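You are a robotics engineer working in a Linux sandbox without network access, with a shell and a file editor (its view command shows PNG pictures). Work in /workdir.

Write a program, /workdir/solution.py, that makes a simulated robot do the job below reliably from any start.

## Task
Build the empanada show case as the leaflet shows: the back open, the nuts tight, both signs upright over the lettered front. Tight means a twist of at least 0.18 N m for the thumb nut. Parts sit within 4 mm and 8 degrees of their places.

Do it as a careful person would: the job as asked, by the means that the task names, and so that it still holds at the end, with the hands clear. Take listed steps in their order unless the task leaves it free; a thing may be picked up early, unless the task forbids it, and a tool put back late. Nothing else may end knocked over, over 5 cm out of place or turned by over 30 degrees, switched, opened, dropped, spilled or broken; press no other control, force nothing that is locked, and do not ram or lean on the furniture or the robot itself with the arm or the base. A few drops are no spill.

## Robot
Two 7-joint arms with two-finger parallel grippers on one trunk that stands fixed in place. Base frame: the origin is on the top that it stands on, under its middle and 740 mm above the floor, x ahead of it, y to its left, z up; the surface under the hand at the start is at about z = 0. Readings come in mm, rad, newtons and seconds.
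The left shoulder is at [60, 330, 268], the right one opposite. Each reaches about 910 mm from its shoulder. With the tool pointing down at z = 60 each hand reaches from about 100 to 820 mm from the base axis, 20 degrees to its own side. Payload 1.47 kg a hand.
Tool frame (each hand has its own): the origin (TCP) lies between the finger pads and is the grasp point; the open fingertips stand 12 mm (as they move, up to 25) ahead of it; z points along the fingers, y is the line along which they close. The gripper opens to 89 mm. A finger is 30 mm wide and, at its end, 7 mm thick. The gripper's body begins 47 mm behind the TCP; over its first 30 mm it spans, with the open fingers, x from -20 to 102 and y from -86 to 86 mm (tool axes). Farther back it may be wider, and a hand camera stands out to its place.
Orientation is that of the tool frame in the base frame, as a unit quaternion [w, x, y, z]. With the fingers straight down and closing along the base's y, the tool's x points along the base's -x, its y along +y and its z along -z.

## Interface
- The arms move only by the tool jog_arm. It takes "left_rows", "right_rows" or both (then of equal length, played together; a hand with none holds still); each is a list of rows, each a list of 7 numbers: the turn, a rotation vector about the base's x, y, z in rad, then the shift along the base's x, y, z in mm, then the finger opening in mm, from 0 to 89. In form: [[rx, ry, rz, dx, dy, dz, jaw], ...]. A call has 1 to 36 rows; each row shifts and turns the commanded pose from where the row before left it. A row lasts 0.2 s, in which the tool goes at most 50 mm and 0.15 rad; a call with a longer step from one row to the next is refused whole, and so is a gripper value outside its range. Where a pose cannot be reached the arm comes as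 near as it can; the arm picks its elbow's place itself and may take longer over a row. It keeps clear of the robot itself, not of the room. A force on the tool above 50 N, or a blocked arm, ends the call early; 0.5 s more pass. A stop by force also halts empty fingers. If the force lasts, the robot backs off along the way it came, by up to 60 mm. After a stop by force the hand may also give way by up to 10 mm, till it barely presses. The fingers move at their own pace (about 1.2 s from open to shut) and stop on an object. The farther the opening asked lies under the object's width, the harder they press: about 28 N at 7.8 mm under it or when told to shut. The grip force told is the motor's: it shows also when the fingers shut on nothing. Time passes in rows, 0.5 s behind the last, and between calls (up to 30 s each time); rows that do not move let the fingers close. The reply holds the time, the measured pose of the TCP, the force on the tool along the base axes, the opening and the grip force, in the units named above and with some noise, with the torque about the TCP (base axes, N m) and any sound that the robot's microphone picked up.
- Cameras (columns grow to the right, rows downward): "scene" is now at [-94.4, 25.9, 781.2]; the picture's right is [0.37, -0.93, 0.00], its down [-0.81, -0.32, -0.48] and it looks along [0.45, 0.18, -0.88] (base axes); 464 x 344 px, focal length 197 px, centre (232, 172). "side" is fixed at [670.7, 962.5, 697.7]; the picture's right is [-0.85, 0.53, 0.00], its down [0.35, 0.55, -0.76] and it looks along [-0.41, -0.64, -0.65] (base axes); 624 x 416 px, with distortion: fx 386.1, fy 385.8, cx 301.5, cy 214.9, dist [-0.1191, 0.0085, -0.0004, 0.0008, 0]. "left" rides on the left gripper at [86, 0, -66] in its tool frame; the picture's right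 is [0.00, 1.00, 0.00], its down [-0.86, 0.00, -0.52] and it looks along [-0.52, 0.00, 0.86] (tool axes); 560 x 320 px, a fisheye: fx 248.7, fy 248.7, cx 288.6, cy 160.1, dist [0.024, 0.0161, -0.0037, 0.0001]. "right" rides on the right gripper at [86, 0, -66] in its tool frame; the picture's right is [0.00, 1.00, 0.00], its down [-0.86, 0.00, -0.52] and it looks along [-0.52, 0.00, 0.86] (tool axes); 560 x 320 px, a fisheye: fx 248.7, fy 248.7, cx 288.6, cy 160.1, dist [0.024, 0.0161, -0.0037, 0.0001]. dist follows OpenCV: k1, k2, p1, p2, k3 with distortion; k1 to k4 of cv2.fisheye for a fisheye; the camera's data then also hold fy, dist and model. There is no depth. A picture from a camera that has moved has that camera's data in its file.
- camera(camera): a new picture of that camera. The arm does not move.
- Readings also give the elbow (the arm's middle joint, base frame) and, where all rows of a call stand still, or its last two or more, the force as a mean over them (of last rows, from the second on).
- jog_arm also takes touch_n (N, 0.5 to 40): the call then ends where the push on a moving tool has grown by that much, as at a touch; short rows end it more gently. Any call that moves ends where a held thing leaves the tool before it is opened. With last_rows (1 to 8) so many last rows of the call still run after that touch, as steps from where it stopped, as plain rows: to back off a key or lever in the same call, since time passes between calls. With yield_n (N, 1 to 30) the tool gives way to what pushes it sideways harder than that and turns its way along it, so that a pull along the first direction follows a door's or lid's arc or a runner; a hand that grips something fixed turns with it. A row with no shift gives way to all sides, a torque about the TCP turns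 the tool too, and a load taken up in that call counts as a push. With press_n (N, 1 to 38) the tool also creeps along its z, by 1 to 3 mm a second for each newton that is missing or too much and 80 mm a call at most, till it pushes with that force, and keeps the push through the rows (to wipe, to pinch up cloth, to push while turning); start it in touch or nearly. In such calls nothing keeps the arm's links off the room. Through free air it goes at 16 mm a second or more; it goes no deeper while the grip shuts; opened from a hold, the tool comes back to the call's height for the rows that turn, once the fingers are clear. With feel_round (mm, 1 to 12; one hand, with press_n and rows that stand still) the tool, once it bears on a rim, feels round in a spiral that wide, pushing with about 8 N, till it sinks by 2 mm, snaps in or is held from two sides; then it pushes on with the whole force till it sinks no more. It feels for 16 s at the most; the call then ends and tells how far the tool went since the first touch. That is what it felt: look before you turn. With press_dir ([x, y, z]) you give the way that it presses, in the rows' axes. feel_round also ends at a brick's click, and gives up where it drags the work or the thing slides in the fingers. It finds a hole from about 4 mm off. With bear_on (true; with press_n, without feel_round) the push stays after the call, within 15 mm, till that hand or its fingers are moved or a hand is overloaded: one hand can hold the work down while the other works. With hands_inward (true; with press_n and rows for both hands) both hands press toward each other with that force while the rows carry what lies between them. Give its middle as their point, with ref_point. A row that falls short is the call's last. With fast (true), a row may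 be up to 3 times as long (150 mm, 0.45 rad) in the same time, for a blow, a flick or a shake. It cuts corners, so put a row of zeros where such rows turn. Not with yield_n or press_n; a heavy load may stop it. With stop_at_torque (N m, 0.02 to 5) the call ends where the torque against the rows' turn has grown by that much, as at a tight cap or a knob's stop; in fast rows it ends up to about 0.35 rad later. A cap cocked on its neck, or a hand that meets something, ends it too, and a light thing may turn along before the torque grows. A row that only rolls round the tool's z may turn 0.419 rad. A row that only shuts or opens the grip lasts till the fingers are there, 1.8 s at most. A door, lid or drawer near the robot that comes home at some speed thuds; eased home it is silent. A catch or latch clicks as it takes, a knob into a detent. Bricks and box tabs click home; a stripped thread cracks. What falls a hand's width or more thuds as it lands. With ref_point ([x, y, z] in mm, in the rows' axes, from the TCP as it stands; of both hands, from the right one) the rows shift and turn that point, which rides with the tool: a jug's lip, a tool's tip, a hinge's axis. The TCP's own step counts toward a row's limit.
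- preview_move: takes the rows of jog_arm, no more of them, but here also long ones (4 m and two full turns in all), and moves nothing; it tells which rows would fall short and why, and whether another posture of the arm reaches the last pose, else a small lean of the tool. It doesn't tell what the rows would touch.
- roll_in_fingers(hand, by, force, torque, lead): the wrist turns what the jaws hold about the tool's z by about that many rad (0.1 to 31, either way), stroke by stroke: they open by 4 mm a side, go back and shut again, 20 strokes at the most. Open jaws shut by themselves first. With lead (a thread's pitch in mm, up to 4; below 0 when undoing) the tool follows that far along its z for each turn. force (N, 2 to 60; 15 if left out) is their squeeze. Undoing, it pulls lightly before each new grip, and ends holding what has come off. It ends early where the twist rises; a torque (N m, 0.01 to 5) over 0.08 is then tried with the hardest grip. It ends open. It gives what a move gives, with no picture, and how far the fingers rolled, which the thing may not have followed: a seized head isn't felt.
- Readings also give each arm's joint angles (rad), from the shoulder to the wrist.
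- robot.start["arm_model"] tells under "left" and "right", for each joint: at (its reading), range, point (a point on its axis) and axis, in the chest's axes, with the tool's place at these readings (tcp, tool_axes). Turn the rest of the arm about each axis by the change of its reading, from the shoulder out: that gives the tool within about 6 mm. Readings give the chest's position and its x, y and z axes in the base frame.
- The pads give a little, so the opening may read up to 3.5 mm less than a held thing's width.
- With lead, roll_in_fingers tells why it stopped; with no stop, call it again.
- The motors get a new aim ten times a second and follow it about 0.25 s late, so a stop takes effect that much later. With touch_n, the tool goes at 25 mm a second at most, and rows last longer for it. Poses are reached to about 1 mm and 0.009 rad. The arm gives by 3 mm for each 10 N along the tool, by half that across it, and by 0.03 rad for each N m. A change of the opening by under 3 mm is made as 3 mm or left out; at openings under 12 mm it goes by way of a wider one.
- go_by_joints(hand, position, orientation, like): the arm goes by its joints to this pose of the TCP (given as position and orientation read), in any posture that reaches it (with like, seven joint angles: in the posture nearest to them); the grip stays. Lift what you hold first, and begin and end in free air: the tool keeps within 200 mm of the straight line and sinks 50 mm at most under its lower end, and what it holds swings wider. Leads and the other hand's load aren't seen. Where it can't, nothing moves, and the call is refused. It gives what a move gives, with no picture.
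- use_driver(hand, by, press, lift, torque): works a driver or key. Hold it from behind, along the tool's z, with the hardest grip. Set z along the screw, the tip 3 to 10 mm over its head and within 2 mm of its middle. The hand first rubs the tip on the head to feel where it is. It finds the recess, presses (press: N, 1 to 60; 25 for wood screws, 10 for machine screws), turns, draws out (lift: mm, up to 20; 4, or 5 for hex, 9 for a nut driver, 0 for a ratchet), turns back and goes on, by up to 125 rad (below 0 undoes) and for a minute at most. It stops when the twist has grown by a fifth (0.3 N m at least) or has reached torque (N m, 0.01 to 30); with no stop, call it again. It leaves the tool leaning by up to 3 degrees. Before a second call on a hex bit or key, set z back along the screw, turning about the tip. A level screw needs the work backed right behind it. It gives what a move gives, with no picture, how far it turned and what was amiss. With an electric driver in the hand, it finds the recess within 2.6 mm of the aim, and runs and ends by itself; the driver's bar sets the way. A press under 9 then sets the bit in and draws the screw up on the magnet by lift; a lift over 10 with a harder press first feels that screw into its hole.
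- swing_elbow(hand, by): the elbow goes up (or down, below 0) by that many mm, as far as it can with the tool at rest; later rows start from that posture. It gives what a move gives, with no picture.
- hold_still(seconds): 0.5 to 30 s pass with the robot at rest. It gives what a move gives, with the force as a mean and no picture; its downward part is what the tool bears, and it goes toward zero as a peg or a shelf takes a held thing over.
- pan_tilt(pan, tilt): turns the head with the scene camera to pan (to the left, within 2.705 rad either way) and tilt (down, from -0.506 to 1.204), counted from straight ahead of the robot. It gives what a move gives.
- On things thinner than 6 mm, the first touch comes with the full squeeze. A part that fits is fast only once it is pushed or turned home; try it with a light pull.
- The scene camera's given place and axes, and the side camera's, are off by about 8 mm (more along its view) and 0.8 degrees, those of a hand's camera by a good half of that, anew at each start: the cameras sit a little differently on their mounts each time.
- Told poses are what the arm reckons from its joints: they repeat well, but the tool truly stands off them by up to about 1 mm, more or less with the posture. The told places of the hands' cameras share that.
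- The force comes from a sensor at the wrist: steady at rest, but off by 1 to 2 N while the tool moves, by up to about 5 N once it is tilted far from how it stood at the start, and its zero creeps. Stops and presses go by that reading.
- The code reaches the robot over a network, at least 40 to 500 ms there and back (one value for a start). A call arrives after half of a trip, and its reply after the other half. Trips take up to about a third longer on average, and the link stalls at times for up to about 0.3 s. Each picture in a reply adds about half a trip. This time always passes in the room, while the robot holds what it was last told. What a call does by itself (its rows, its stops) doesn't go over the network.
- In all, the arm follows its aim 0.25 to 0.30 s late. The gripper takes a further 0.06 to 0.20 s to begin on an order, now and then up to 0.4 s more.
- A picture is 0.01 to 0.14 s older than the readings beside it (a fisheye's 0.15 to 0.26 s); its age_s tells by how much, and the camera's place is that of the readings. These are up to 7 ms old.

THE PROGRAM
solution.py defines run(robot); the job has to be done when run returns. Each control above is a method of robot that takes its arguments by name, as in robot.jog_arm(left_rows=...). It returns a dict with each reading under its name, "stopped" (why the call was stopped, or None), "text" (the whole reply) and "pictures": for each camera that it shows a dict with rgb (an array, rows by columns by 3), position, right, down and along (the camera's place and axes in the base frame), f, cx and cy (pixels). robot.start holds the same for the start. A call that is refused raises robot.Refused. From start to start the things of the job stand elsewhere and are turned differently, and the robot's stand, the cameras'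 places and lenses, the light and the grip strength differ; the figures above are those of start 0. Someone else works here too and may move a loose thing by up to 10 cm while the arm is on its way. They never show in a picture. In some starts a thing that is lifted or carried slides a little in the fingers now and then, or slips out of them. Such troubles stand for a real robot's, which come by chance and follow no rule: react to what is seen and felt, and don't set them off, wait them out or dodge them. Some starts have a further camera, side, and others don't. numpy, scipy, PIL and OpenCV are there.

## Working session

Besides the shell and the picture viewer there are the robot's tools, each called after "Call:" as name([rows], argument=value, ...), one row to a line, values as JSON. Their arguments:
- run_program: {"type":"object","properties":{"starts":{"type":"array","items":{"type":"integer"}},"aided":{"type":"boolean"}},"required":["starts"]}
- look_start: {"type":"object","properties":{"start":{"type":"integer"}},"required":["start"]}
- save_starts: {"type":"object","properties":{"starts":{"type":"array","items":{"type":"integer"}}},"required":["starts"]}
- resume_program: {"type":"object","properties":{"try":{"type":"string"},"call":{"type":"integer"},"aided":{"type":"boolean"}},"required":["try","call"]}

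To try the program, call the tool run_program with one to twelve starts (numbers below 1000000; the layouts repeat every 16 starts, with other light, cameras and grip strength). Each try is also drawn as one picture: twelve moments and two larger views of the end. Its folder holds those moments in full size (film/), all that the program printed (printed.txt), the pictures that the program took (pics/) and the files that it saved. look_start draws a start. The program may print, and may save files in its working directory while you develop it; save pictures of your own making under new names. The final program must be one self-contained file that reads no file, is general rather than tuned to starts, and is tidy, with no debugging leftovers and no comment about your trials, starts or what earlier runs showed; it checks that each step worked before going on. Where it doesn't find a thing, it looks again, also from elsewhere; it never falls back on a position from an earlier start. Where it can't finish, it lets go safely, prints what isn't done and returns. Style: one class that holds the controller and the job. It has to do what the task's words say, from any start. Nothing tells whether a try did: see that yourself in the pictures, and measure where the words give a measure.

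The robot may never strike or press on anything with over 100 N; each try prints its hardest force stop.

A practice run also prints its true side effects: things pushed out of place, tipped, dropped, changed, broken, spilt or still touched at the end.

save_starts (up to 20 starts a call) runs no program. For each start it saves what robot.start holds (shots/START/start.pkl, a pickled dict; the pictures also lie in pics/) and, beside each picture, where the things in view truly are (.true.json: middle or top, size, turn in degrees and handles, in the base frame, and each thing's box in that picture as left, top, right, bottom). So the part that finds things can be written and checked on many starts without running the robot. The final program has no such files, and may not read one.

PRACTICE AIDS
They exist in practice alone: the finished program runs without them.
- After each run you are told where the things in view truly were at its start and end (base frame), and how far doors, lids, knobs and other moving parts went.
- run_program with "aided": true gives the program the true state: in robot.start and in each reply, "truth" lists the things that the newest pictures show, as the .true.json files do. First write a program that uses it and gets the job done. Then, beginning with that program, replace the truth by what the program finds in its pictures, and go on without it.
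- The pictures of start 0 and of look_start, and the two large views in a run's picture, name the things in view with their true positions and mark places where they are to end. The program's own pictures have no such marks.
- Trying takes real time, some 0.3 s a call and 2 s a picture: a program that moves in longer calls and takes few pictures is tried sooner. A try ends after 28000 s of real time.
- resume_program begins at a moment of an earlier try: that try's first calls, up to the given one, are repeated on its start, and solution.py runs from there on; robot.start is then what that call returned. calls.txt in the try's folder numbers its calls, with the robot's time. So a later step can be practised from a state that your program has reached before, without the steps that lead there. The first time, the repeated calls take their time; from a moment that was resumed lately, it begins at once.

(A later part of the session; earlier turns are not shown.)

```bash
cd /workdir && cat src/c_job.py
```

```text
    # ---------------------------------------------------------------- building

    def bring(self, place, entry):
        """Carries the held thing to just over the entry, the height at which it first meets the case."""
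        kind = self.held.kind
        options = [self.case @ place @ pose(yaw=turn) @ inv(self.hold) for turn in ([0] if kind == 'roof' else turns(kind))]
        place = inv(self.case) @ self.go_over(options, self.opening) @ self.hold
        hover = pose(z=entry + 14 - place[2, 3])
        for close in (False, True)[:1 + (entry + GRASP[kind][0] < CRUISE - 70)]:
            view = self.look()
            self.track_held(view)
            hidden = kind in ('tray', 'roof') or (close and kind == 'tea light')
            if not hidden and not self.track_case([view]):
                self.seek_case([view])
                raise Trouble('the case is not where it was')
            self.move(hover @ self.case @ place @ inv(self.hold))

    def above(self, level):
        """How far the held thing's underside is over a level."""
        return (self.tool() @ self.hold)[2, 3] - level

    def sink(self, level, force, step=3):
        """Lowers the held thing till it touches or is a little under a level; tells whether it got there."""
        if self.above(level) > -4:
            self.touch(pose(z=-self.above(level) - 5) @ self.aim, force, step)
        if self.above(level) > 2.5:  # it may have slid in the fingers
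            self.track_held(self.look())
        return self.above(level) < 2.5

    def enter(self, entry):
        """Lowers the held thing into the mouth of its place, feeling round where it bears on the rim."""
        for radius in (3, 5):
            if self.sink(entry - 5, 3) or self.sink(entry - 5, 6, 2):
                return
            self.feel(radius)
        if not self.sink(entry - 5, 6, 2):
            raise Trouble(f'the {self.held.kind} found no way in')

    def settle(self, level, nudges=()):
        """Lowers the held thing till it stands on its seat, nudging it where it catches."""
        if self.above(level) > 30:
            self.sink(level + 20, 7, 5)
        start = self.aim
        for nudge in (None, *nudges):
            if nudge is not None:
                self.move(pose(z=self.aim[2, 3] + 2 - start[2, 3]) @ start @ nudge)
            if self.sink(level, 6, 2):
                if self.above(level) < -3.5:
                    raise Trouble(f'the {self.held.kind} met no seat')
                return
        raise Trouble(f'the {self.held.kind} would not go home')

    def insert(self, place, entry):
        self.bring(place, entry)
        self.enter(entry)
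        self.settle(place[2, 3])

    def set_light(self, place):
        self.insert(place, DECK + 6)

    def set_tray(self, place):
        self.bring(place, LEDGE + 9)
        self.settle(LEDGE, [pose(x, y, -10) for x, y in ((2.5, 0), (-2.5, 0), (0, 2.5), (0, -2.5))])

    def set_post(self, place):
        """Threads the post on its rod and brings its foot down inside the bracket at the deck's corner."""
        self.bring(place, ROD_TOP)
        self.enter(ROD_TOP)
        x, y, _ = self.aim[:3, :3].T @ self.case[:3, :3] @ -np.sign(place[:3, 3])  # inward, in the tool's axes
        self.settle(DECK, [pose(roll=-lean * y, pitch=lean * x, yaw=turn)
                           for lean, turn in ((0.6, 0), (0.6, 2), (0.6, -2), (1.1, 0), (-0.5, 0))])

    def set_pane(self, place):
        """Dips one corner into its slot, slides it to the slot's back, and levels the pane into the other slot."""
        self.bring(place, EAVES + 10)
        half = SIZE[self.held.kind][0]
        corner = self.aim @ self.hold @ pose(x=half)
        corner[2, 3] = EAVES
        dip = np.degrees(4 / half)

        def posed(along, across, height, dip=dip, swing=0):
            return corner @ pose(along, across, height, yaw=swing) @ pose(pitch=dip) @ pose(x=-half) @ inv(self.hold)

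        def dipped(tool):
            return at(inv(corner) @ tool @ self.hold, [half, 0, 0])

        self.move(posed(4, 8, 30), 10)
        if not self.touch(posed(4, 8, -6), 2, 3):  # down on the post: the pane may have slid in the fingers
            raise Trouble('the pane met no post')
        self.hold = pose(z=dipped(self.tool())[2]) @ self.hold
        self.follow([posed(4, 8, 3), posed(4, 8, 3), posed(-7, 8, 3), posed(-7, 8, 3)])
        self.move(posed(-7, 0, 3, swing=-dip), 4)  # the far end stays beside its rod
        if not self.touch(posed(15, 0, 3, swing=-dip), 2, 1.2):  # along to the rod, which stands in the post's middle
            raise Trouble('the pane met no rod')
        along = dipped(self.tool())[0] - 5.5
        self.move(posed(along, 0, 3, swing=-dip))
        for across in SEARCH:
            self.move(posed(along, across, 3), 10)
            if not self.touch(posed(along, across, -4.5), 2, 2):
                break
        else:
            raise Trouble('the pane found no slot')
        self.touch(posed(along + 5, across, -4.5), 2, 1)
        along = dipped(self.aim)[0] - 0.3
        for swing in np.degrees(np.array(SEARCH) / (2 * half)):
            self.move(posed(along, across, -4.5, dip, swing), 2)
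            self.touch(posed(along, across, -6, 0, swing), 2.5, 1)
            if at(self.tool() @ self.hold, [-half, 0, 0])[2] < EAVES - 3:
                break
        else:
            raise Trouble('the pane found no second slot')
        self.touch(posed(along - 0.7, across, -25, 0, swing), 4, 3)
        self.settle(DECK)

    def set_roof(self, place):
        """Threads the roof on the rods; it may catch once more where their thread ends."""
        self.bring(place, ROD_TOP)
        self.enter(ROD_TOP)
        for turn in (0, 0.4, -0.8):
            if self.sink(EAVES, 6, 2):
                break
            self.move(self.aim @ pose(yaw=turn))
            self.feel(2)
        self.settle(EAVES)

    def set_sign(self, place):
        """Touches the roof with the sign, which may have slid in the fingers, then puts it in its holder."""
        self.bring(place, HOLDER_TOP + 8)
        over = self.aim
        self.move(pose(*15 * self.case[:3, 1]) @ over)
        if not self.touch(pose(z=-self.above(ROOF_TOP) - 6) @ self.aim, 2):
            raise Trouble('the sign met no roof')
        self.hold = pose(z=self.above(ROOF_TOP)) @ self.hold
        self.move(pose(z=HOLDER_TOP - ROOF_TOP + 4) @ self.aim)
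        self.move(pose(z=self.aim[2, 3] - over[2, 3]) @ over, 10)
        self.enter(HOLDER_TOP)
        self.settle(ROOF_TOP)

    def set_nut(self, place):
        self.bring(place, ROD_TOP)
        for radius in (3, 4, 5):
            self.enter(ROD_TOP)
            over = self.aim
            caught = self.touch(over @ pose(y=4), 2.5, 1)  # a nut that is on its rod can't go sideways
            self.move(over)
            if caught:
                return self.screw(place)
            self.feel(radius)
        raise Trouble('the nut found no rod')

    def screw(self, place):
        """Runs the nut down with long strokes of the wrist and a light grip, then tightens it slowly with a firm one."""
        nut, self.held = self.held, None
        grasp, width, _ = GRASP['nut']
        bearing, distance, *_ = self.polar(self.aim @ self.hold)
        height = self.tool()[2, 3]
        twists = np.arange(-165, 166, 5)
        fits = [place[1, 3] < 0 or self.upright(bearing, distance, height, t)[:3, 0] @ self.case[:3, 1] < 0.4 for t in twists]
        span = max((list(run) for fit, run in itertools.groupby(zip(twists, fits), key=lambda pair: pair[1]) if fit), key=len)
        first, last = span[-1][0], span[0][0]

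        def stroke(start, end, level, step=23):
            count = int(abs(end - start) / step) + 1
            return [self.upright(bearing, distance, level, t) for t in np.linspace(start, end, count + 1)[1:]]

        firm, turned, torque = False, 0, TIGHT
        while turned < 12 * 360:
            end = max(last, first - 60) if firm else last
            height = max(ROOF_TOP + grasp + 0.5, height - PITCH * (first - end) / 360)
            turned += first - end
            path = [self.aim, pose(z=9) @ self.aim, *stroke(self.polar(self.aim)[3], first, self.aim[2, 3] + 9)]
            path += [self.upright(bearing, distance, height, first)] * 2
            try:
                self.follow(path, [width + 8] * (len(path) - 1) + [0 if firm else width - 4])
                stopped = not self.follow(stroke(first, end, height, 2.5 if firm else 23), stop_at_torque=torque if firm else 0.1)
            except OutOfReach:
                first, last = first - 10, min(last + 10, first - 70)
                continue
            if not self.gripping():
                raise Trouble('the nut came off its rod')
            if firm and stopped:
                return
            firm, torque = stopped, max(0.2, torque - 0.01 * firm)  # a weak grip may slip short of the whole margin
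            if turned > 8 * 360:  # it should be home by now: try it with a light pull
                self.held = nut
                if not self.touch(pose(z=16) @ self.aim, 4, 1.5):
                    raise Trouble('the nut did not catch its thread')
                self.held = None
        raise Trouble('the nut never came tight')

    def look_across(self, where, turns):
        """A view of a place from the handiest of some directions."""
        self.go_over([where @ pose(z=CRUISE - where[2, 3], yaw=turn) @ pose(x=-70) @ DOWN for turn in turns], self.jaw)
        return self.look()

    def in_place(self, kind, place):
        """Checks in a picture, and if in doubt in a second one, that a part is where it belongs."""
        for across in (False, True)[kind in PANES:]:
            view = self.look_across(self.case @ place, (90, -90)) if across else self.look()
            self.track_case([view])
            where, quality = self.fit(kind, self.case @ place, [view], (3, 3, 0, 0, 0, 0 if kind in ROUND else 2))
            if quality > 0.5 and apart(where, self.case @ place) < 4:
                return True
        return False

    def clear_hand(self):
        """Frees the hand after a mishap, setting down what it still holds."""
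        if self.held:
            self.rise()
            self.set_down()
        self.cruise = CRUISE
        self.grip(self.opening)
        self.rise()

    def attempt(self, kind, place, method):
        self.fetch(kind)
        for _ in range(3):
            try:
                method(place)
                break
            except Trouble as trouble:
                if not self.held:
                    raise
                print(f'{kind}: {trouble}')
                self.rise()
                if kind in PANES:  # it may have turned in the fingers
                    self.regrip()
        else:
            raise Trouble(f'the {kind} would not go in')
        self.release()
        self.built.append(Thing(kind, place))
        if not self.in_place(kind, place):
            print(f'{kind}: it does not show in its place')

    def persist(self, kind, action, *arguments):
        """Tries an action on a kind of thing till it works, taking stock anew after each mishap."""
        self.tried, unsure = [], not self.stock(kind)
        for again in range(6):
            try:
                if again:
                    self.clear_hand()
                if unsure:
                    self.survey(kind)
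                return action(*arguments)
            except (Trouble, self.robot.Refused) as trouble:
                print(f'{kind}: {trouble}')
                unsure = not isinstance(trouble, OutOfReach)
        raise Trouble(f'the {kind} is not in place')

    def build_in(self, kind, place, method):
        """One step of the leaflet."""
        self.persist(kind, self.attempt, kind, place, method)

    def steps(self):
        yield from (('tea light', pose(x, 0, DECK), self.set_light) for x in RINGS)
        yield 'tray', pose(z=LEDGE), self.set_tray
        yield from (('post', pose(x, y, DECK), self.set_post) for x, y in RODS)
        yield from (('short pane', pose(x, 0, DECK, yaw=90), self.set_pane) for x in (-RODS[0][0], RODS[0][0]))
        yield 'long pane', pose(0, RODS[0][1], DECK), self.set_pane
        yield 'roof', pose(z=EAVES), self.set_roof
        yield from (('nut', pose(x, y, ROOF_TOP), self.set_nut) for x, y in RODS)
        yield from ((kind, pose(x, y, ROOF_TOP), self.set_sign) for kind, (x, y) in HOLDERS.items())

    def run(self):
        steps = list(self.steps())
        try:
            self.use('right')
            self.travel(self.upright(-65, 470, CRUISE + 85, 35))
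            self.use('left')
            for kind, place, method in steps:
                self.build_in(kind, place, method)
                if kind == 'tray':
                    with suppress(Trouble):
                        self.persist('nut', self.free_nuts)
                    self.clear_hand()
        except (Trouble, self.robot.Refused) as trouble:
            left = [kind for kind, *_ in steps[len(self.built):]]
            with suppress(Trouble, self.robot.Refused):
                self.clear_hand()
            print(f'Stopped: {trouble}. Not done:', ', '.join(left))
        else:
            print('The show case is built.')


def run(robot):
    Builder(robot).run()
```

```bash
cd /workdir && cat src/c_find.py && cat src/dev.py
```

```text
    # ---------------------------------------------------------------- keeping track of things

    def look(self):
        self.call('hold_still', seconds=0.5)
        return self.develop(self.call('camera', camera=self.hand)['pictures'][self.hand], self.tool(), self.read('width'))

    def look_round(self, place):
        """Views of a place from all the sides that the arm gets to with ease."""
        self.grip(89)
        views = []
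        for twist in range(-154, 155, 44):
            tools = [self.upright(*self.polar(place)[:2], CRUISE + 10, twist) @ pose(x=away) for away in (160, 110, 60, 0)]
            tools = [tool for tool in tools if self.strain(tool) < 30 and self.berth(at(tool, hand_points(89))).min() > 20]
            with suppress(OutOfReach):
                for tool in tools[:1]:
                    self.travel(tool)
                    views.append(self.look())
        return views

    def has(self, kind):
        return [thing for thing in self.built if thing.kind == kind]

    def stock(self, kind):
        return [thing for thing in self.loose if thing.kind == kind]

    def missing(self, kind):
        return COUNT.get(kind, 1) - len(self.has(kind)) - len(self.stock(kind))

    def calibrate(self, views):
        """Finds the base, with its front towards the robot, and measures the camera's mount on it."""
        score, base = self.spot('base', views, [])[0]
        if score < 0.4:
            raise Trouble('the base is not in sight')
        base = base @ pose(yaw=180 * (base[:2, 1] @ base[:2, 3] < 0))
        for turn in (90, 0, -90, 180):
            tool = base @ pose(z=CRUISE - 30, yaw=turn) @ pose(x=-60) @ DOWN
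            self.travel(tool)
            views = views + [self.look()]
        self.case = self.align_camera(views, base)

    def survey(self, wanted):
        """Looks over the whole table and takes stock, with a closer search if a wanted thing has gone astray."""
        views = []
        for x, y, yaw in SURVEY:
            self.travel(pose(x, y, CRUISE + 55, yaw=yaw) @ pose(pitch=12) @ DOWN)
            views.append(self.look())
        if self.case is None:
            self.calibrate(views)
        elif not self.track_case(views):
            self.seek_case(views)
        before, self.loose = self.loose, []
        for kind in ('roof', *RACKS, 'tray', *ROUND):
            self.identify(kind, views, [thing for thing in before if thing.kind == kind and not thing.astray])
        for rack in [thing for thing in self.loose if thing.kind in RACKS]:
            self.check_slots(rack, views, before)
        self.loose += [thing for thing in before if thing.astray and thing.kind != wanted]
        for thing in before:
            if thing.astray and thing.kind == wanted:
                self.seek(wanted, thing.where)
        if self.missing(wanted) > 0:
            for rough in self.rummage(wanted, views, TABLE, 2, 100):
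                if self.missing(wanted) > 0:
                    self.seek(wanted, middle(wanted, rough))

    def identify(self, kind, views, known):
        """Adds the things of a kind that stand on the table to the stock: found by colour, borne out by their edges."""
        doubt = (8, 8, 0, 0, 0, 0 if kind in ROUND else 4)
        fits = [self.fit(kind, thing.where, views, doubt) for thing in known]
        self.loose += [Thing(kind, where) for where, quality in fits if quality > 0.6]
        count = self.missing(kind)
        if count < 1:
            return
        taken = [('base', self.case)] + [(thing.kind, thing.where) for thing in self.loose]
        parts = [(kind, pose())] + [(part, pose(x, y, SIZE[kind][2])) for part, x, y in RACKS.get(kind, [])]
        found = []
        for score, rough in self.spot(kind, views, taken, count + 2):
            options = [rough @ pose(yaw=turn) for turn in (turns(kind) if kind in RACKS else [0])]
            if known and kind in RACKS:
                options = [nearest(options, known[0].where)]
            where, quality = max((self.fit(parts, option, views, doubt) for option in options), key=lambda fit: fit[1])
            if score > 0.3 and score + quality > 0.8:
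                found.append((score + quality, where))
        self.loose += [Thing(kind, where) for _, where in sorted(found, key=lambda pair: -pair[0])[:count]]
        if kind in RACKS and not found:
            self.loose += known  # something may cover it

    def check_slots(self, rack, views, before):
        """Adds the parts in a rack to the stock. Glass hardly shows from above, so a pane counts till it is taken."""
        for kind, x, y in RACKS[rack.kind]:
            slot, where = (rack.kind, x, y), rack.where @ pose(x, y, SIZE[rack.kind][2])
            if kind in PANES:
                there = any(thing.slot == slot for thing in before) or all(thing.kind != rack.kind for thing in before)
            else:
                where, quality = self.fit(kind, where, views, (2, 2, 0, 0, 0, 1))
                there = quality > 0.55
            if there:
                self.loose.append(Thing(kind, where, slot))

    def seek(self, kind, place):
        """Looks closely round a place for things of a kind, however they lie, and puts them in the stock."""
        views = self.look_round(place)
        doubtful = [thing for thing in self.stock(kind) if not thing.slot and apart(thing.where, place) < 160
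                    and self.fit(kind, thing.where, views, (2, 2, 0, 0, 0, 0))[1] < 0.85]
        self.loose = [thing for thing in self.loose if all(thing is not other for other in doubtful)]
        while self.missing(kind) > 0:
            roughs = self.rummage(kind, views, place[:2, 3] + [[-190], [190]], 8, 15)
            fits = sorted((self.fit_any(kind, rough, views) for rough in roughs), key=lambda fit: -fit[1])
            fits = [self.fit_any(kind, where, views) for where, _ in fits[:4]]
            where, quality = max((fit for fit in fits if self.vacant(kind, fit[0])), key=lambda fit: fit[1], default=(None, 0))
            if quality < (0.45 if kind in PANES else 0.62):
                break
            if kind in SIGNS and self.upside_down(where, views):
                where = flipped(kind, where)
            self.loose.append(Thing(kind, rested(kind, where)))

    def vacant(self, kind, where):
        """Tells whether a thing could be at a pose without being inside another or one that is already known."""
        centre = middle(kind, where)[None, :3, 3]
        return self.room(centre) > -3 and self.gaps(centre, self.fellows(kind))[0] > 5

    def fit_any(self, kind, rough, views):
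        """The exact pose of a thing that may lie in any way, and the share of its edges that bear it out."""
        if rough[2, 2] < 0:
            rough = flipped(kind, rough)
        if kind in ROUND:
            options, tilt, twist = [rough, pose(*middle(kind, rough)[:3, 3] - [0, 0, halves(kind)[2]])], 15, 0
        else:
            twists, twist = {'post': ((0, 22, 45, 67), 11), 'roof': ((0, 180), 4)}.get(kind, ((0,), 4))
            options, tilt = [rough @ pose(yaw=turn) for turn in twists], 4
        fits = [self.fit(kind, option, views, (5, 5, 5, tilt, tilt, twist), middle(kind, option)) for option in options]
        where = max(fits, key=lambda fit: fit[1])[0]
        return self.fit(kind, where, views, (3, 3, 14 if kind == 'post' else 3, tilt / 2, tilt / 2, twist), middle(kind, where))

    def upside_down(self, sign, views):
        """Tells whether the lettering, which belongs in the upper half of a sign, is in the lower half of its pose."""
        votes = 0
        for view in views:
            eye = at(inv(sign), view.told[:3, 3])
            face = np.copysign(3, eye[1])
            pixels = self.project(view, at(sign, [block((-22, face, low), (22, face, low + 8), 1) for low in (11, 25)]))
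            if self.sample(view.free, pixels).all():
                lower, upper = self.sample(view.rgb, pixels).std(1).sum(1)
                votes += (eye[1] / norm(eye)) ** 2 * (lower - upper) / (lower + upper + 5)
        return votes > 0

    def landmarks(self):
        """The parts of the case that show where it stands, as far as it is built."""
        tips = [('rod tip', pose(x, y)) for x, y in RODS]
        if self.has('roof'):
            nuts = [('nut', nut.where) for nut in self.has('nut')]
            return [('roof', pose(z=EAVES))] + nuts + tips[len(nuts):]
        rods = [('rod', place) for _, place in tips if all(apart(place, post.where) > 1 for post in self.has('post'))]
        rings = [] if self.has('tray') else [('ring', pose(x, 0, DECK)) for x in RINGS]
        return [('base', pose())] + tips + rods + rings

    def track_case(self, views):
        """Follows small shifts of the case; tells whether it is still there."""
        where, quality = self.fit(self.landmarks(), self.case, views, (3, 3, 0, 0, 0, 1))
        if quality > 0.4:
            self.case = where
        return quality > 0.4

    def seek_case(self, views):
        kind, height = ('roof', EAVES) if self.has('roof') else ('base', 0)
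        _, rough = self.spot(kind, views, [], floor=height)[0]
        rough = rough @ pose(z=-height, yaw=180 * (rough[:2, 0] @ self.case[:2, 0] < 0))
        where, quality = self.fit(self.landmarks(), rough, views, (8, 8, 0, 0, 0, 4))
        if quality < 0.4:
            raise Trouble('the case is not in sight')
        self.case = where

    def track_loose(self, thing, close):
        """Takes a new look at a thing on the table.

        A thin one in a rack is placed with the help of the rack. From close by, a nut shows which way up it lies.
        """
        kind, where, views = thing.kind, thing.where, [self.look()]
        parts = [] if kind in PANES else [(kind, pose())]
        if thing.slot and kind != 'post':
            rack, x, y = thing.slot
            parts.append((rack, pose(-x, -y, -SIZE[rack][2])))
        doubt, frame = (7, 7, 0, 0, 0, 0 if kind in ROUND and slant(where) < 5 else 4), pose(*middle(kind, where)[:3, 3])
        fit = self.fit(parts, where, views, doubt, frame)
        if close and kind == 'nut' and abs(frame[2, 3] - halves(kind)[2]) < 0.1:
            other, quality = self.fit(parts, flipped(kind, where), views, doubt, frame)
            fit = (other, quality) if quality > fit[1] + 0.05 else fit
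        if fit[1] < 0.35:
            raise Trouble(f'the {kind} is not where it was')
        thing.where = fit[0]

    def track_held(self, view):
        """Measures how far the held thing has slid down in the fingers, then masks it out of the view."""
        kind = self.held.kind
        if kind not in PANES + SIGNS:
            doubt = (4, 0, 10, 0, 3, 0) if kind in ('tray', 'roof') else (0, 0, 10, 0, 0, 0)
            fits = [self.fit(kind, view.tool @ self.hold @ pose(z=-slide), [view], doubt) for slide in (4, 18, 30)]
            where, quality = max(fits, key=lambda fit: fit[1] - abs((inv(self.hold) @ inv(view.tool) @ fit[0])[2, 3]) / 300)
            if quality > 0.4:
                self.hold = inv(view.tool) @ where
        self.mask_held(view, kind, self.hold)

    def mask_held(self, view, kind, hold):
        half_x, half_y, height = np.add(SIZE[kind], 1)
        self.hide(view, at(view.tool @ hold, block((-half_x, -half_y, 0), (half_x, half_y, height), 10)))


# ======================================================================== development wrapper
import pickle, time, traceback
np.set_printoptions(precision=1, suppress=True, linewidth=250)
WALL = 4500; PROBE = False
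NAMES = {'roof': 'show case roof', 'tray': 'warming tray', 'tea light': 'tea light', 'nut': 'thumb nut', 'post': 'slotted post',
         'base': 'show case base', 'black sign': 'black flavour sign', 'yellow sign': 'yellow flavour sign',
         'long pane': 'long pane', 'short pane': 'short pane'}


class Dev(Builder):
    def __init__(s, robot):
        s.log = open('log.txt', 'w'); s.views = []; s.fits = []; s.truth = []; s.known = {}; s.quiet = 0; s.wall = {}; s.t0 = time.time(); s.drop = None; s.states = []; s.anys = []
        super().__init__(robot)

    def say(s, *a):
        print('%6.1f' % s.reading['time'], *a, file=s.log, flush=True)

    def call(s, control, **k):
        t0 = time.time()
        if t0 - s.t0 > WALL: raise KeyboardInterrupt
        try: r = super().call(control, **k); s.wall[control] = s.wall.get(control, 0) + time.time() - t0
        except s.robot.Refused as e:
            s.say('REFUSED', control, e, k.get('position')); raise
        extra = [l for l in r['text'].split('\n') if not l.startswith(('left_', 'right_', 'chest', 'time', 'head', 'stops so far', 'every row', 'left joints allow', 'right joints allow'))]
        extra = [l.split('; the commanded')[0].replace('the force on the tool changed by as much as was asked', 'TOUCH').replace(' (left hand)', '') for l in extra]
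        if r.get('truth') is not None:
            s.truth = r['truth']['things'] if isinstance(r['truth'], dict) else r['truth']
        if control not in ('camera', 'hold_still', 'preview_move') or (extra and control != 'camera'):
            rows = k.get(s.hand + '_rows', [])
            opts = {a: b for a, b in k.items() if a not in ('left_rows', 'right_rows', 'position', 'orientation', 'like', 'hand')}
            t = s.tool(); p = s.polar(t)
            loc = '' if s.case is None or apart(t, s.case) > 150 else 'case%s' % at(inv(s.case), t[:3, 3])[:2]
            s.say('  ', control[:4], len(rows) or '', opts or '', t[:3, 3], loc, 'tw%.0f' % p[3], 'j3 %.2f' % s.read('joint angles')[2], *([s.read('joint angles')] if 'out of reach' in r['text'] else []), 'w', s.read('width'),
                  'F', np.array(s.read('ft_force')), 'T', s.read('torque'), *extra)
        return r

    def look(s):
        v = super().look(); v.index = len(s.views)
        cv2.imwrite('v%03d.png' % v.index, v.lens['rgb'][:, :, ::-1])
        s.views.append(dict(lens={k: x for k, x in v.lens.items() if k != 'rgb'}, tool=v.tool, width=s.read('width'), truth=s.truth, time=s.reading['time'],
                            held=s.held and (s.held.kind, s.hold)))
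        if s.held:
            k = s.held.kind; T = [t for t in s.truth if t['name'] == NAMES[k]]
            h = max(b[4] for b in bulk(k)) / 2; c = at(v.tool @ s.hold, [0, 0, h])
            if T:
                t = min(T, key=lambda t: norm(np.array(t['centre']) - c))
                s.say('   truth in hand', (np.array(t['centre']) - c) @ v.tool[:3, :3], 'tilt', t['tilt'])
        return v

    def fit(s, kind, guess, views, doubt, frame=None):
        w, q = super().fit(kind, guess, views, doubt, frame)
        if s.quiet: return w, q
        held = bool(s.held and kind == s.held.kind and doubt[2])
        parts = kind; kind = kind if isinstance(kind, str) else 'base' if guess is s.case else kind[0][0]; kind = ('long pane' if abs(parts[0][1][0, 3]) < 1 else 'short pane') if kind == 'pane rack' and len(parts) == 1 else kind
        s.fits.append(dict(parts=parts, kind=kind, guess=guess, views=[v.index for v in views], doubt=doubt, frame=frame, held=held, where=w, q=q, mount=s.mount, white=s.white))
        f = guess if frame is None else frame
        d = difference(inv(f) @ guess, inv(f) @ w)
        if len(views) == 1 or kind in RACKS or kind == 'base' or kind.endswith('pane'): s.say(' fit#%d' % (len(s.fits) - 1), kind, 'v%d' % views[-1].index, 'q%.2f' % q, w[:2, 3], 'd', d[np.flatnonzero(doubt)], 'HELD' if held else s.versus(kind, w, views))
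        return w, q

    def versus(s, kind, w, views):
        T = [t for v in views for t in s.views[v.index]['truth'] if t['name'] == NAMES.get(kind)]
        if not T: return ''
        c = at(w, [0, 0, max(b[4] for b in bulk(kind)) / 2 if kind != 'base' else 0])
        t = min(T, key=lambda t: norm(t['centre'] - c)); m = 15 if kind in ROUND else 90
        return 'vs truth %s %.1f z%.0f tilt %s/%.0f' % (c - t['centre'], 0 if kind in ROUND else (heading(w) - t['yaw'] + m / 2) % m - m / 2, t['foot_top_z'][0], t['tilt'], np.degrees(np.arccos(np.clip(w[2, 2], -1, 1))))

    def fit_any(s, kind, rough, views):
        s.quiet += 1; w, q = super().fit_any(kind, rough, views); s.quiet -= 1
        s.fits.append(dict(parts=kind, kind=kind, guess=rough, views=[v.index for v in views], doubt=None, frame=None, held=False, where=w, q=q, mount=s.mount, white=s.white))
        s.anys.append((q, len(s.fits) - 1, w, views)); return w, q

    def rummage(s, kind, views, area, count, spacing):
        t0 = time.time(); r = super().rummage(kind, views, area, count, spacing)
        s.states.append(dict(kind=kind, views=[v.index for v in views], area=area, loose=[Thing(t.kind, t.where, t.slot) for t in s.loose], built=list(s.built), case=s.case, mount=s.mount, white=s.white))
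        s.say(' rummage#%d' % (len(s.states) - 1), kind, 'v%d+%d' % (views[0].index, len(views)) if views else 'NO VIEWS', '%.0fs' % (time.time() - t0), *[middle(kind, w)[:3, 3] for w in r[:3]]); return r

    def seek(s, kind, place):
        s.say(' seek', kind, place[:3, 3]); s.anys = []; super().seek(kind, place)
        for q, k, w, views in sorted(s.anys, key=lambda a: -a[0])[:2]: s.say('  any#%d' % k, 'q%.2f' % q, middle(kind, w)[:3, 3], s.versus(kind, w, views))
        for t in s.stock(kind):
            if not t.slot: s.say('  stock', kind, middle(kind, t.where)[:3, 3], 'z axis', t.where[:3, 2], s.versus(kind, t.where, s.anys[0][3]) if s.anys else '')

    def go_over(s, tools, opening, ignore=None, lift=0):
        t = super().go_over(tools, opening, ignore, lift)
        s.say(' chose', t[:3, 3], 'slant %.0f twist %.0f room %.0f berth %.0f strain %.0f' % (slant(t), s.polar(t)[3], s.room(at(t, hand_points(opening)), ignore), s.berth(at(t, hand_points(opening))).min(), s.strain(t))); return t

    def follow(s, path, jaws=None, **o):
        """Practice drop: opens the fingers after s.drop rows of a carry."""
        if s.held and s.drop is not None and not o:
            if s.drop < len(path):
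                k, s.drop = s.drop, None; w = s.width
                path = (list(path) + [path[-1]] * 4)[:k + 4]; s.say('DROP', s.held.kind, path[k][:3, 3])
                held, s.held = s.held, None
                super().follow(path, [s.jaw] * k + [min(89, w + 5)] * 4); s.held = held; s.grip(max(0, w - 9))
                return True
            s.drop -= len(path)
        return super().follow(path, jaws, **o)

    def layout(s):
        T = s.robot.start.get('truth') or []; T = T['things'] if isinstance(T, dict) else T
        L = [(400, 195), (408, 194), (390, 235), (374, 225), (388, 212), (413, 204), (376, 225), (392, 220), (414, 203), (399, 227), (390, 171), (358, 229), (404, 237), (369, 212), (396, 210), (399, 220)]
        return [int(norm(np.add(L, 0.5) - t['centre'][:2], axis=1).argmin()) for t in T if t['name'] == 'show case base'][0]

    def spot(s, kind, *a, **k):
        r = super().spot(kind, *a, **k); s.say(' spot', kind, *['%.2f%s' % (q, w[:2, 3]) for q, w in r]); return r

    def build_in(s, kind, place, method):
        s.say('=====', kind, place[:2, 3])
        try: super().build_in(kind, place, method)
        except Exception as e:
            print('GAVE UP', kind, '' if isinstance(e, Trouble) else traceback.format_exc(limit=-2)[-400:]); s.drop = None
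            with suppress(Exception): s.clear_hand()

    def survey(s, wanted):
        n = len(s.views); s.say(' survey', wanted, 'v%d' % n); super().survey(wanted); seen = {}
        for v in s.views[n:]:
            for t in v['truth']: seen[t['name'], tuple(t['centre'])] = t
        for t in seen.values():
            if t['tilt'] > 3 and t['name'] in NAMES.values(): s.say('TILTED', t['name'], t['centre'], 'case', at(inv(s.case), t['centre']), t['tilt'], t['foot_top_z'])
        if len(s.built): s.say(' stock', *['%s%s%s' % (t.kind, '*' * bool(t.astray), '' if t.slot else t.where[:2, 3].round()) for t in s.loose if t.kind not in RACKS])

    def take(s, thing):
        s.say(' take', thing.kind, thing.where[:3, 3], 'slant %.0f' % slant(thing.where), thing.slot or ''); super().take(thing)

    def screw(s, place):
        super().screw(place); s.call('hold_still', seconds=1); s.say('TORQUE', s.read('torque')[2], 'grip', s.read('gripper_force'))
        if PROBE:
            for _ in range(2): s.follow([s.aim @ pose(yaw=2.5 * k) for k in range(1, 7)]); s.say('SLIP', s.read('torque')[2])

    def scoop(s, thing):
        s.say(' scoop', thing.kind, thing.where[:3, 3], 'slant %.0f' % slant(thing.where)); super().scoop(thing)

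    def stand(s, slot=None):
        s.say(' stand', s.held.kind, slot or ''); super().stand(slot)

    def steps(s):
        only = ONLY(s.layout()) if callable(ONLY) else ONLY
        return [step for k, step in enumerate(super().steps()) if only is None or k in only]


def run(robot):
    global print
    d = Dev(robot); plain = print
    def print(*a, **k):
        if 'file' not in k: d.say('PRINT', *a)
        plain(*a, **k)
    try: d.run()
    except KeyboardInterrupt: print('WALL')
    except Exception: print(traceback.format_exc(limit=-2)[-400:])
    d.say('END', 'wall %.0f' % (time.time() - d.t0), {k: int(v) for k, v in d.wall.items()}); plain('built', len(d.built)); plain('end', d.reading['time'], [t.kind for t in d.built][-1:])
    flat = lambda things: [(t.kind, t.where, t.slot) for t in things]
    pickle.dump((d.views, d.fits), open('log.pkl', 'wb')); pickle.dump([dict(x, loose=flat(x['loose']), built=flat(x['built'])) for x in d.states], open('states.pkl', 'wb'))
```

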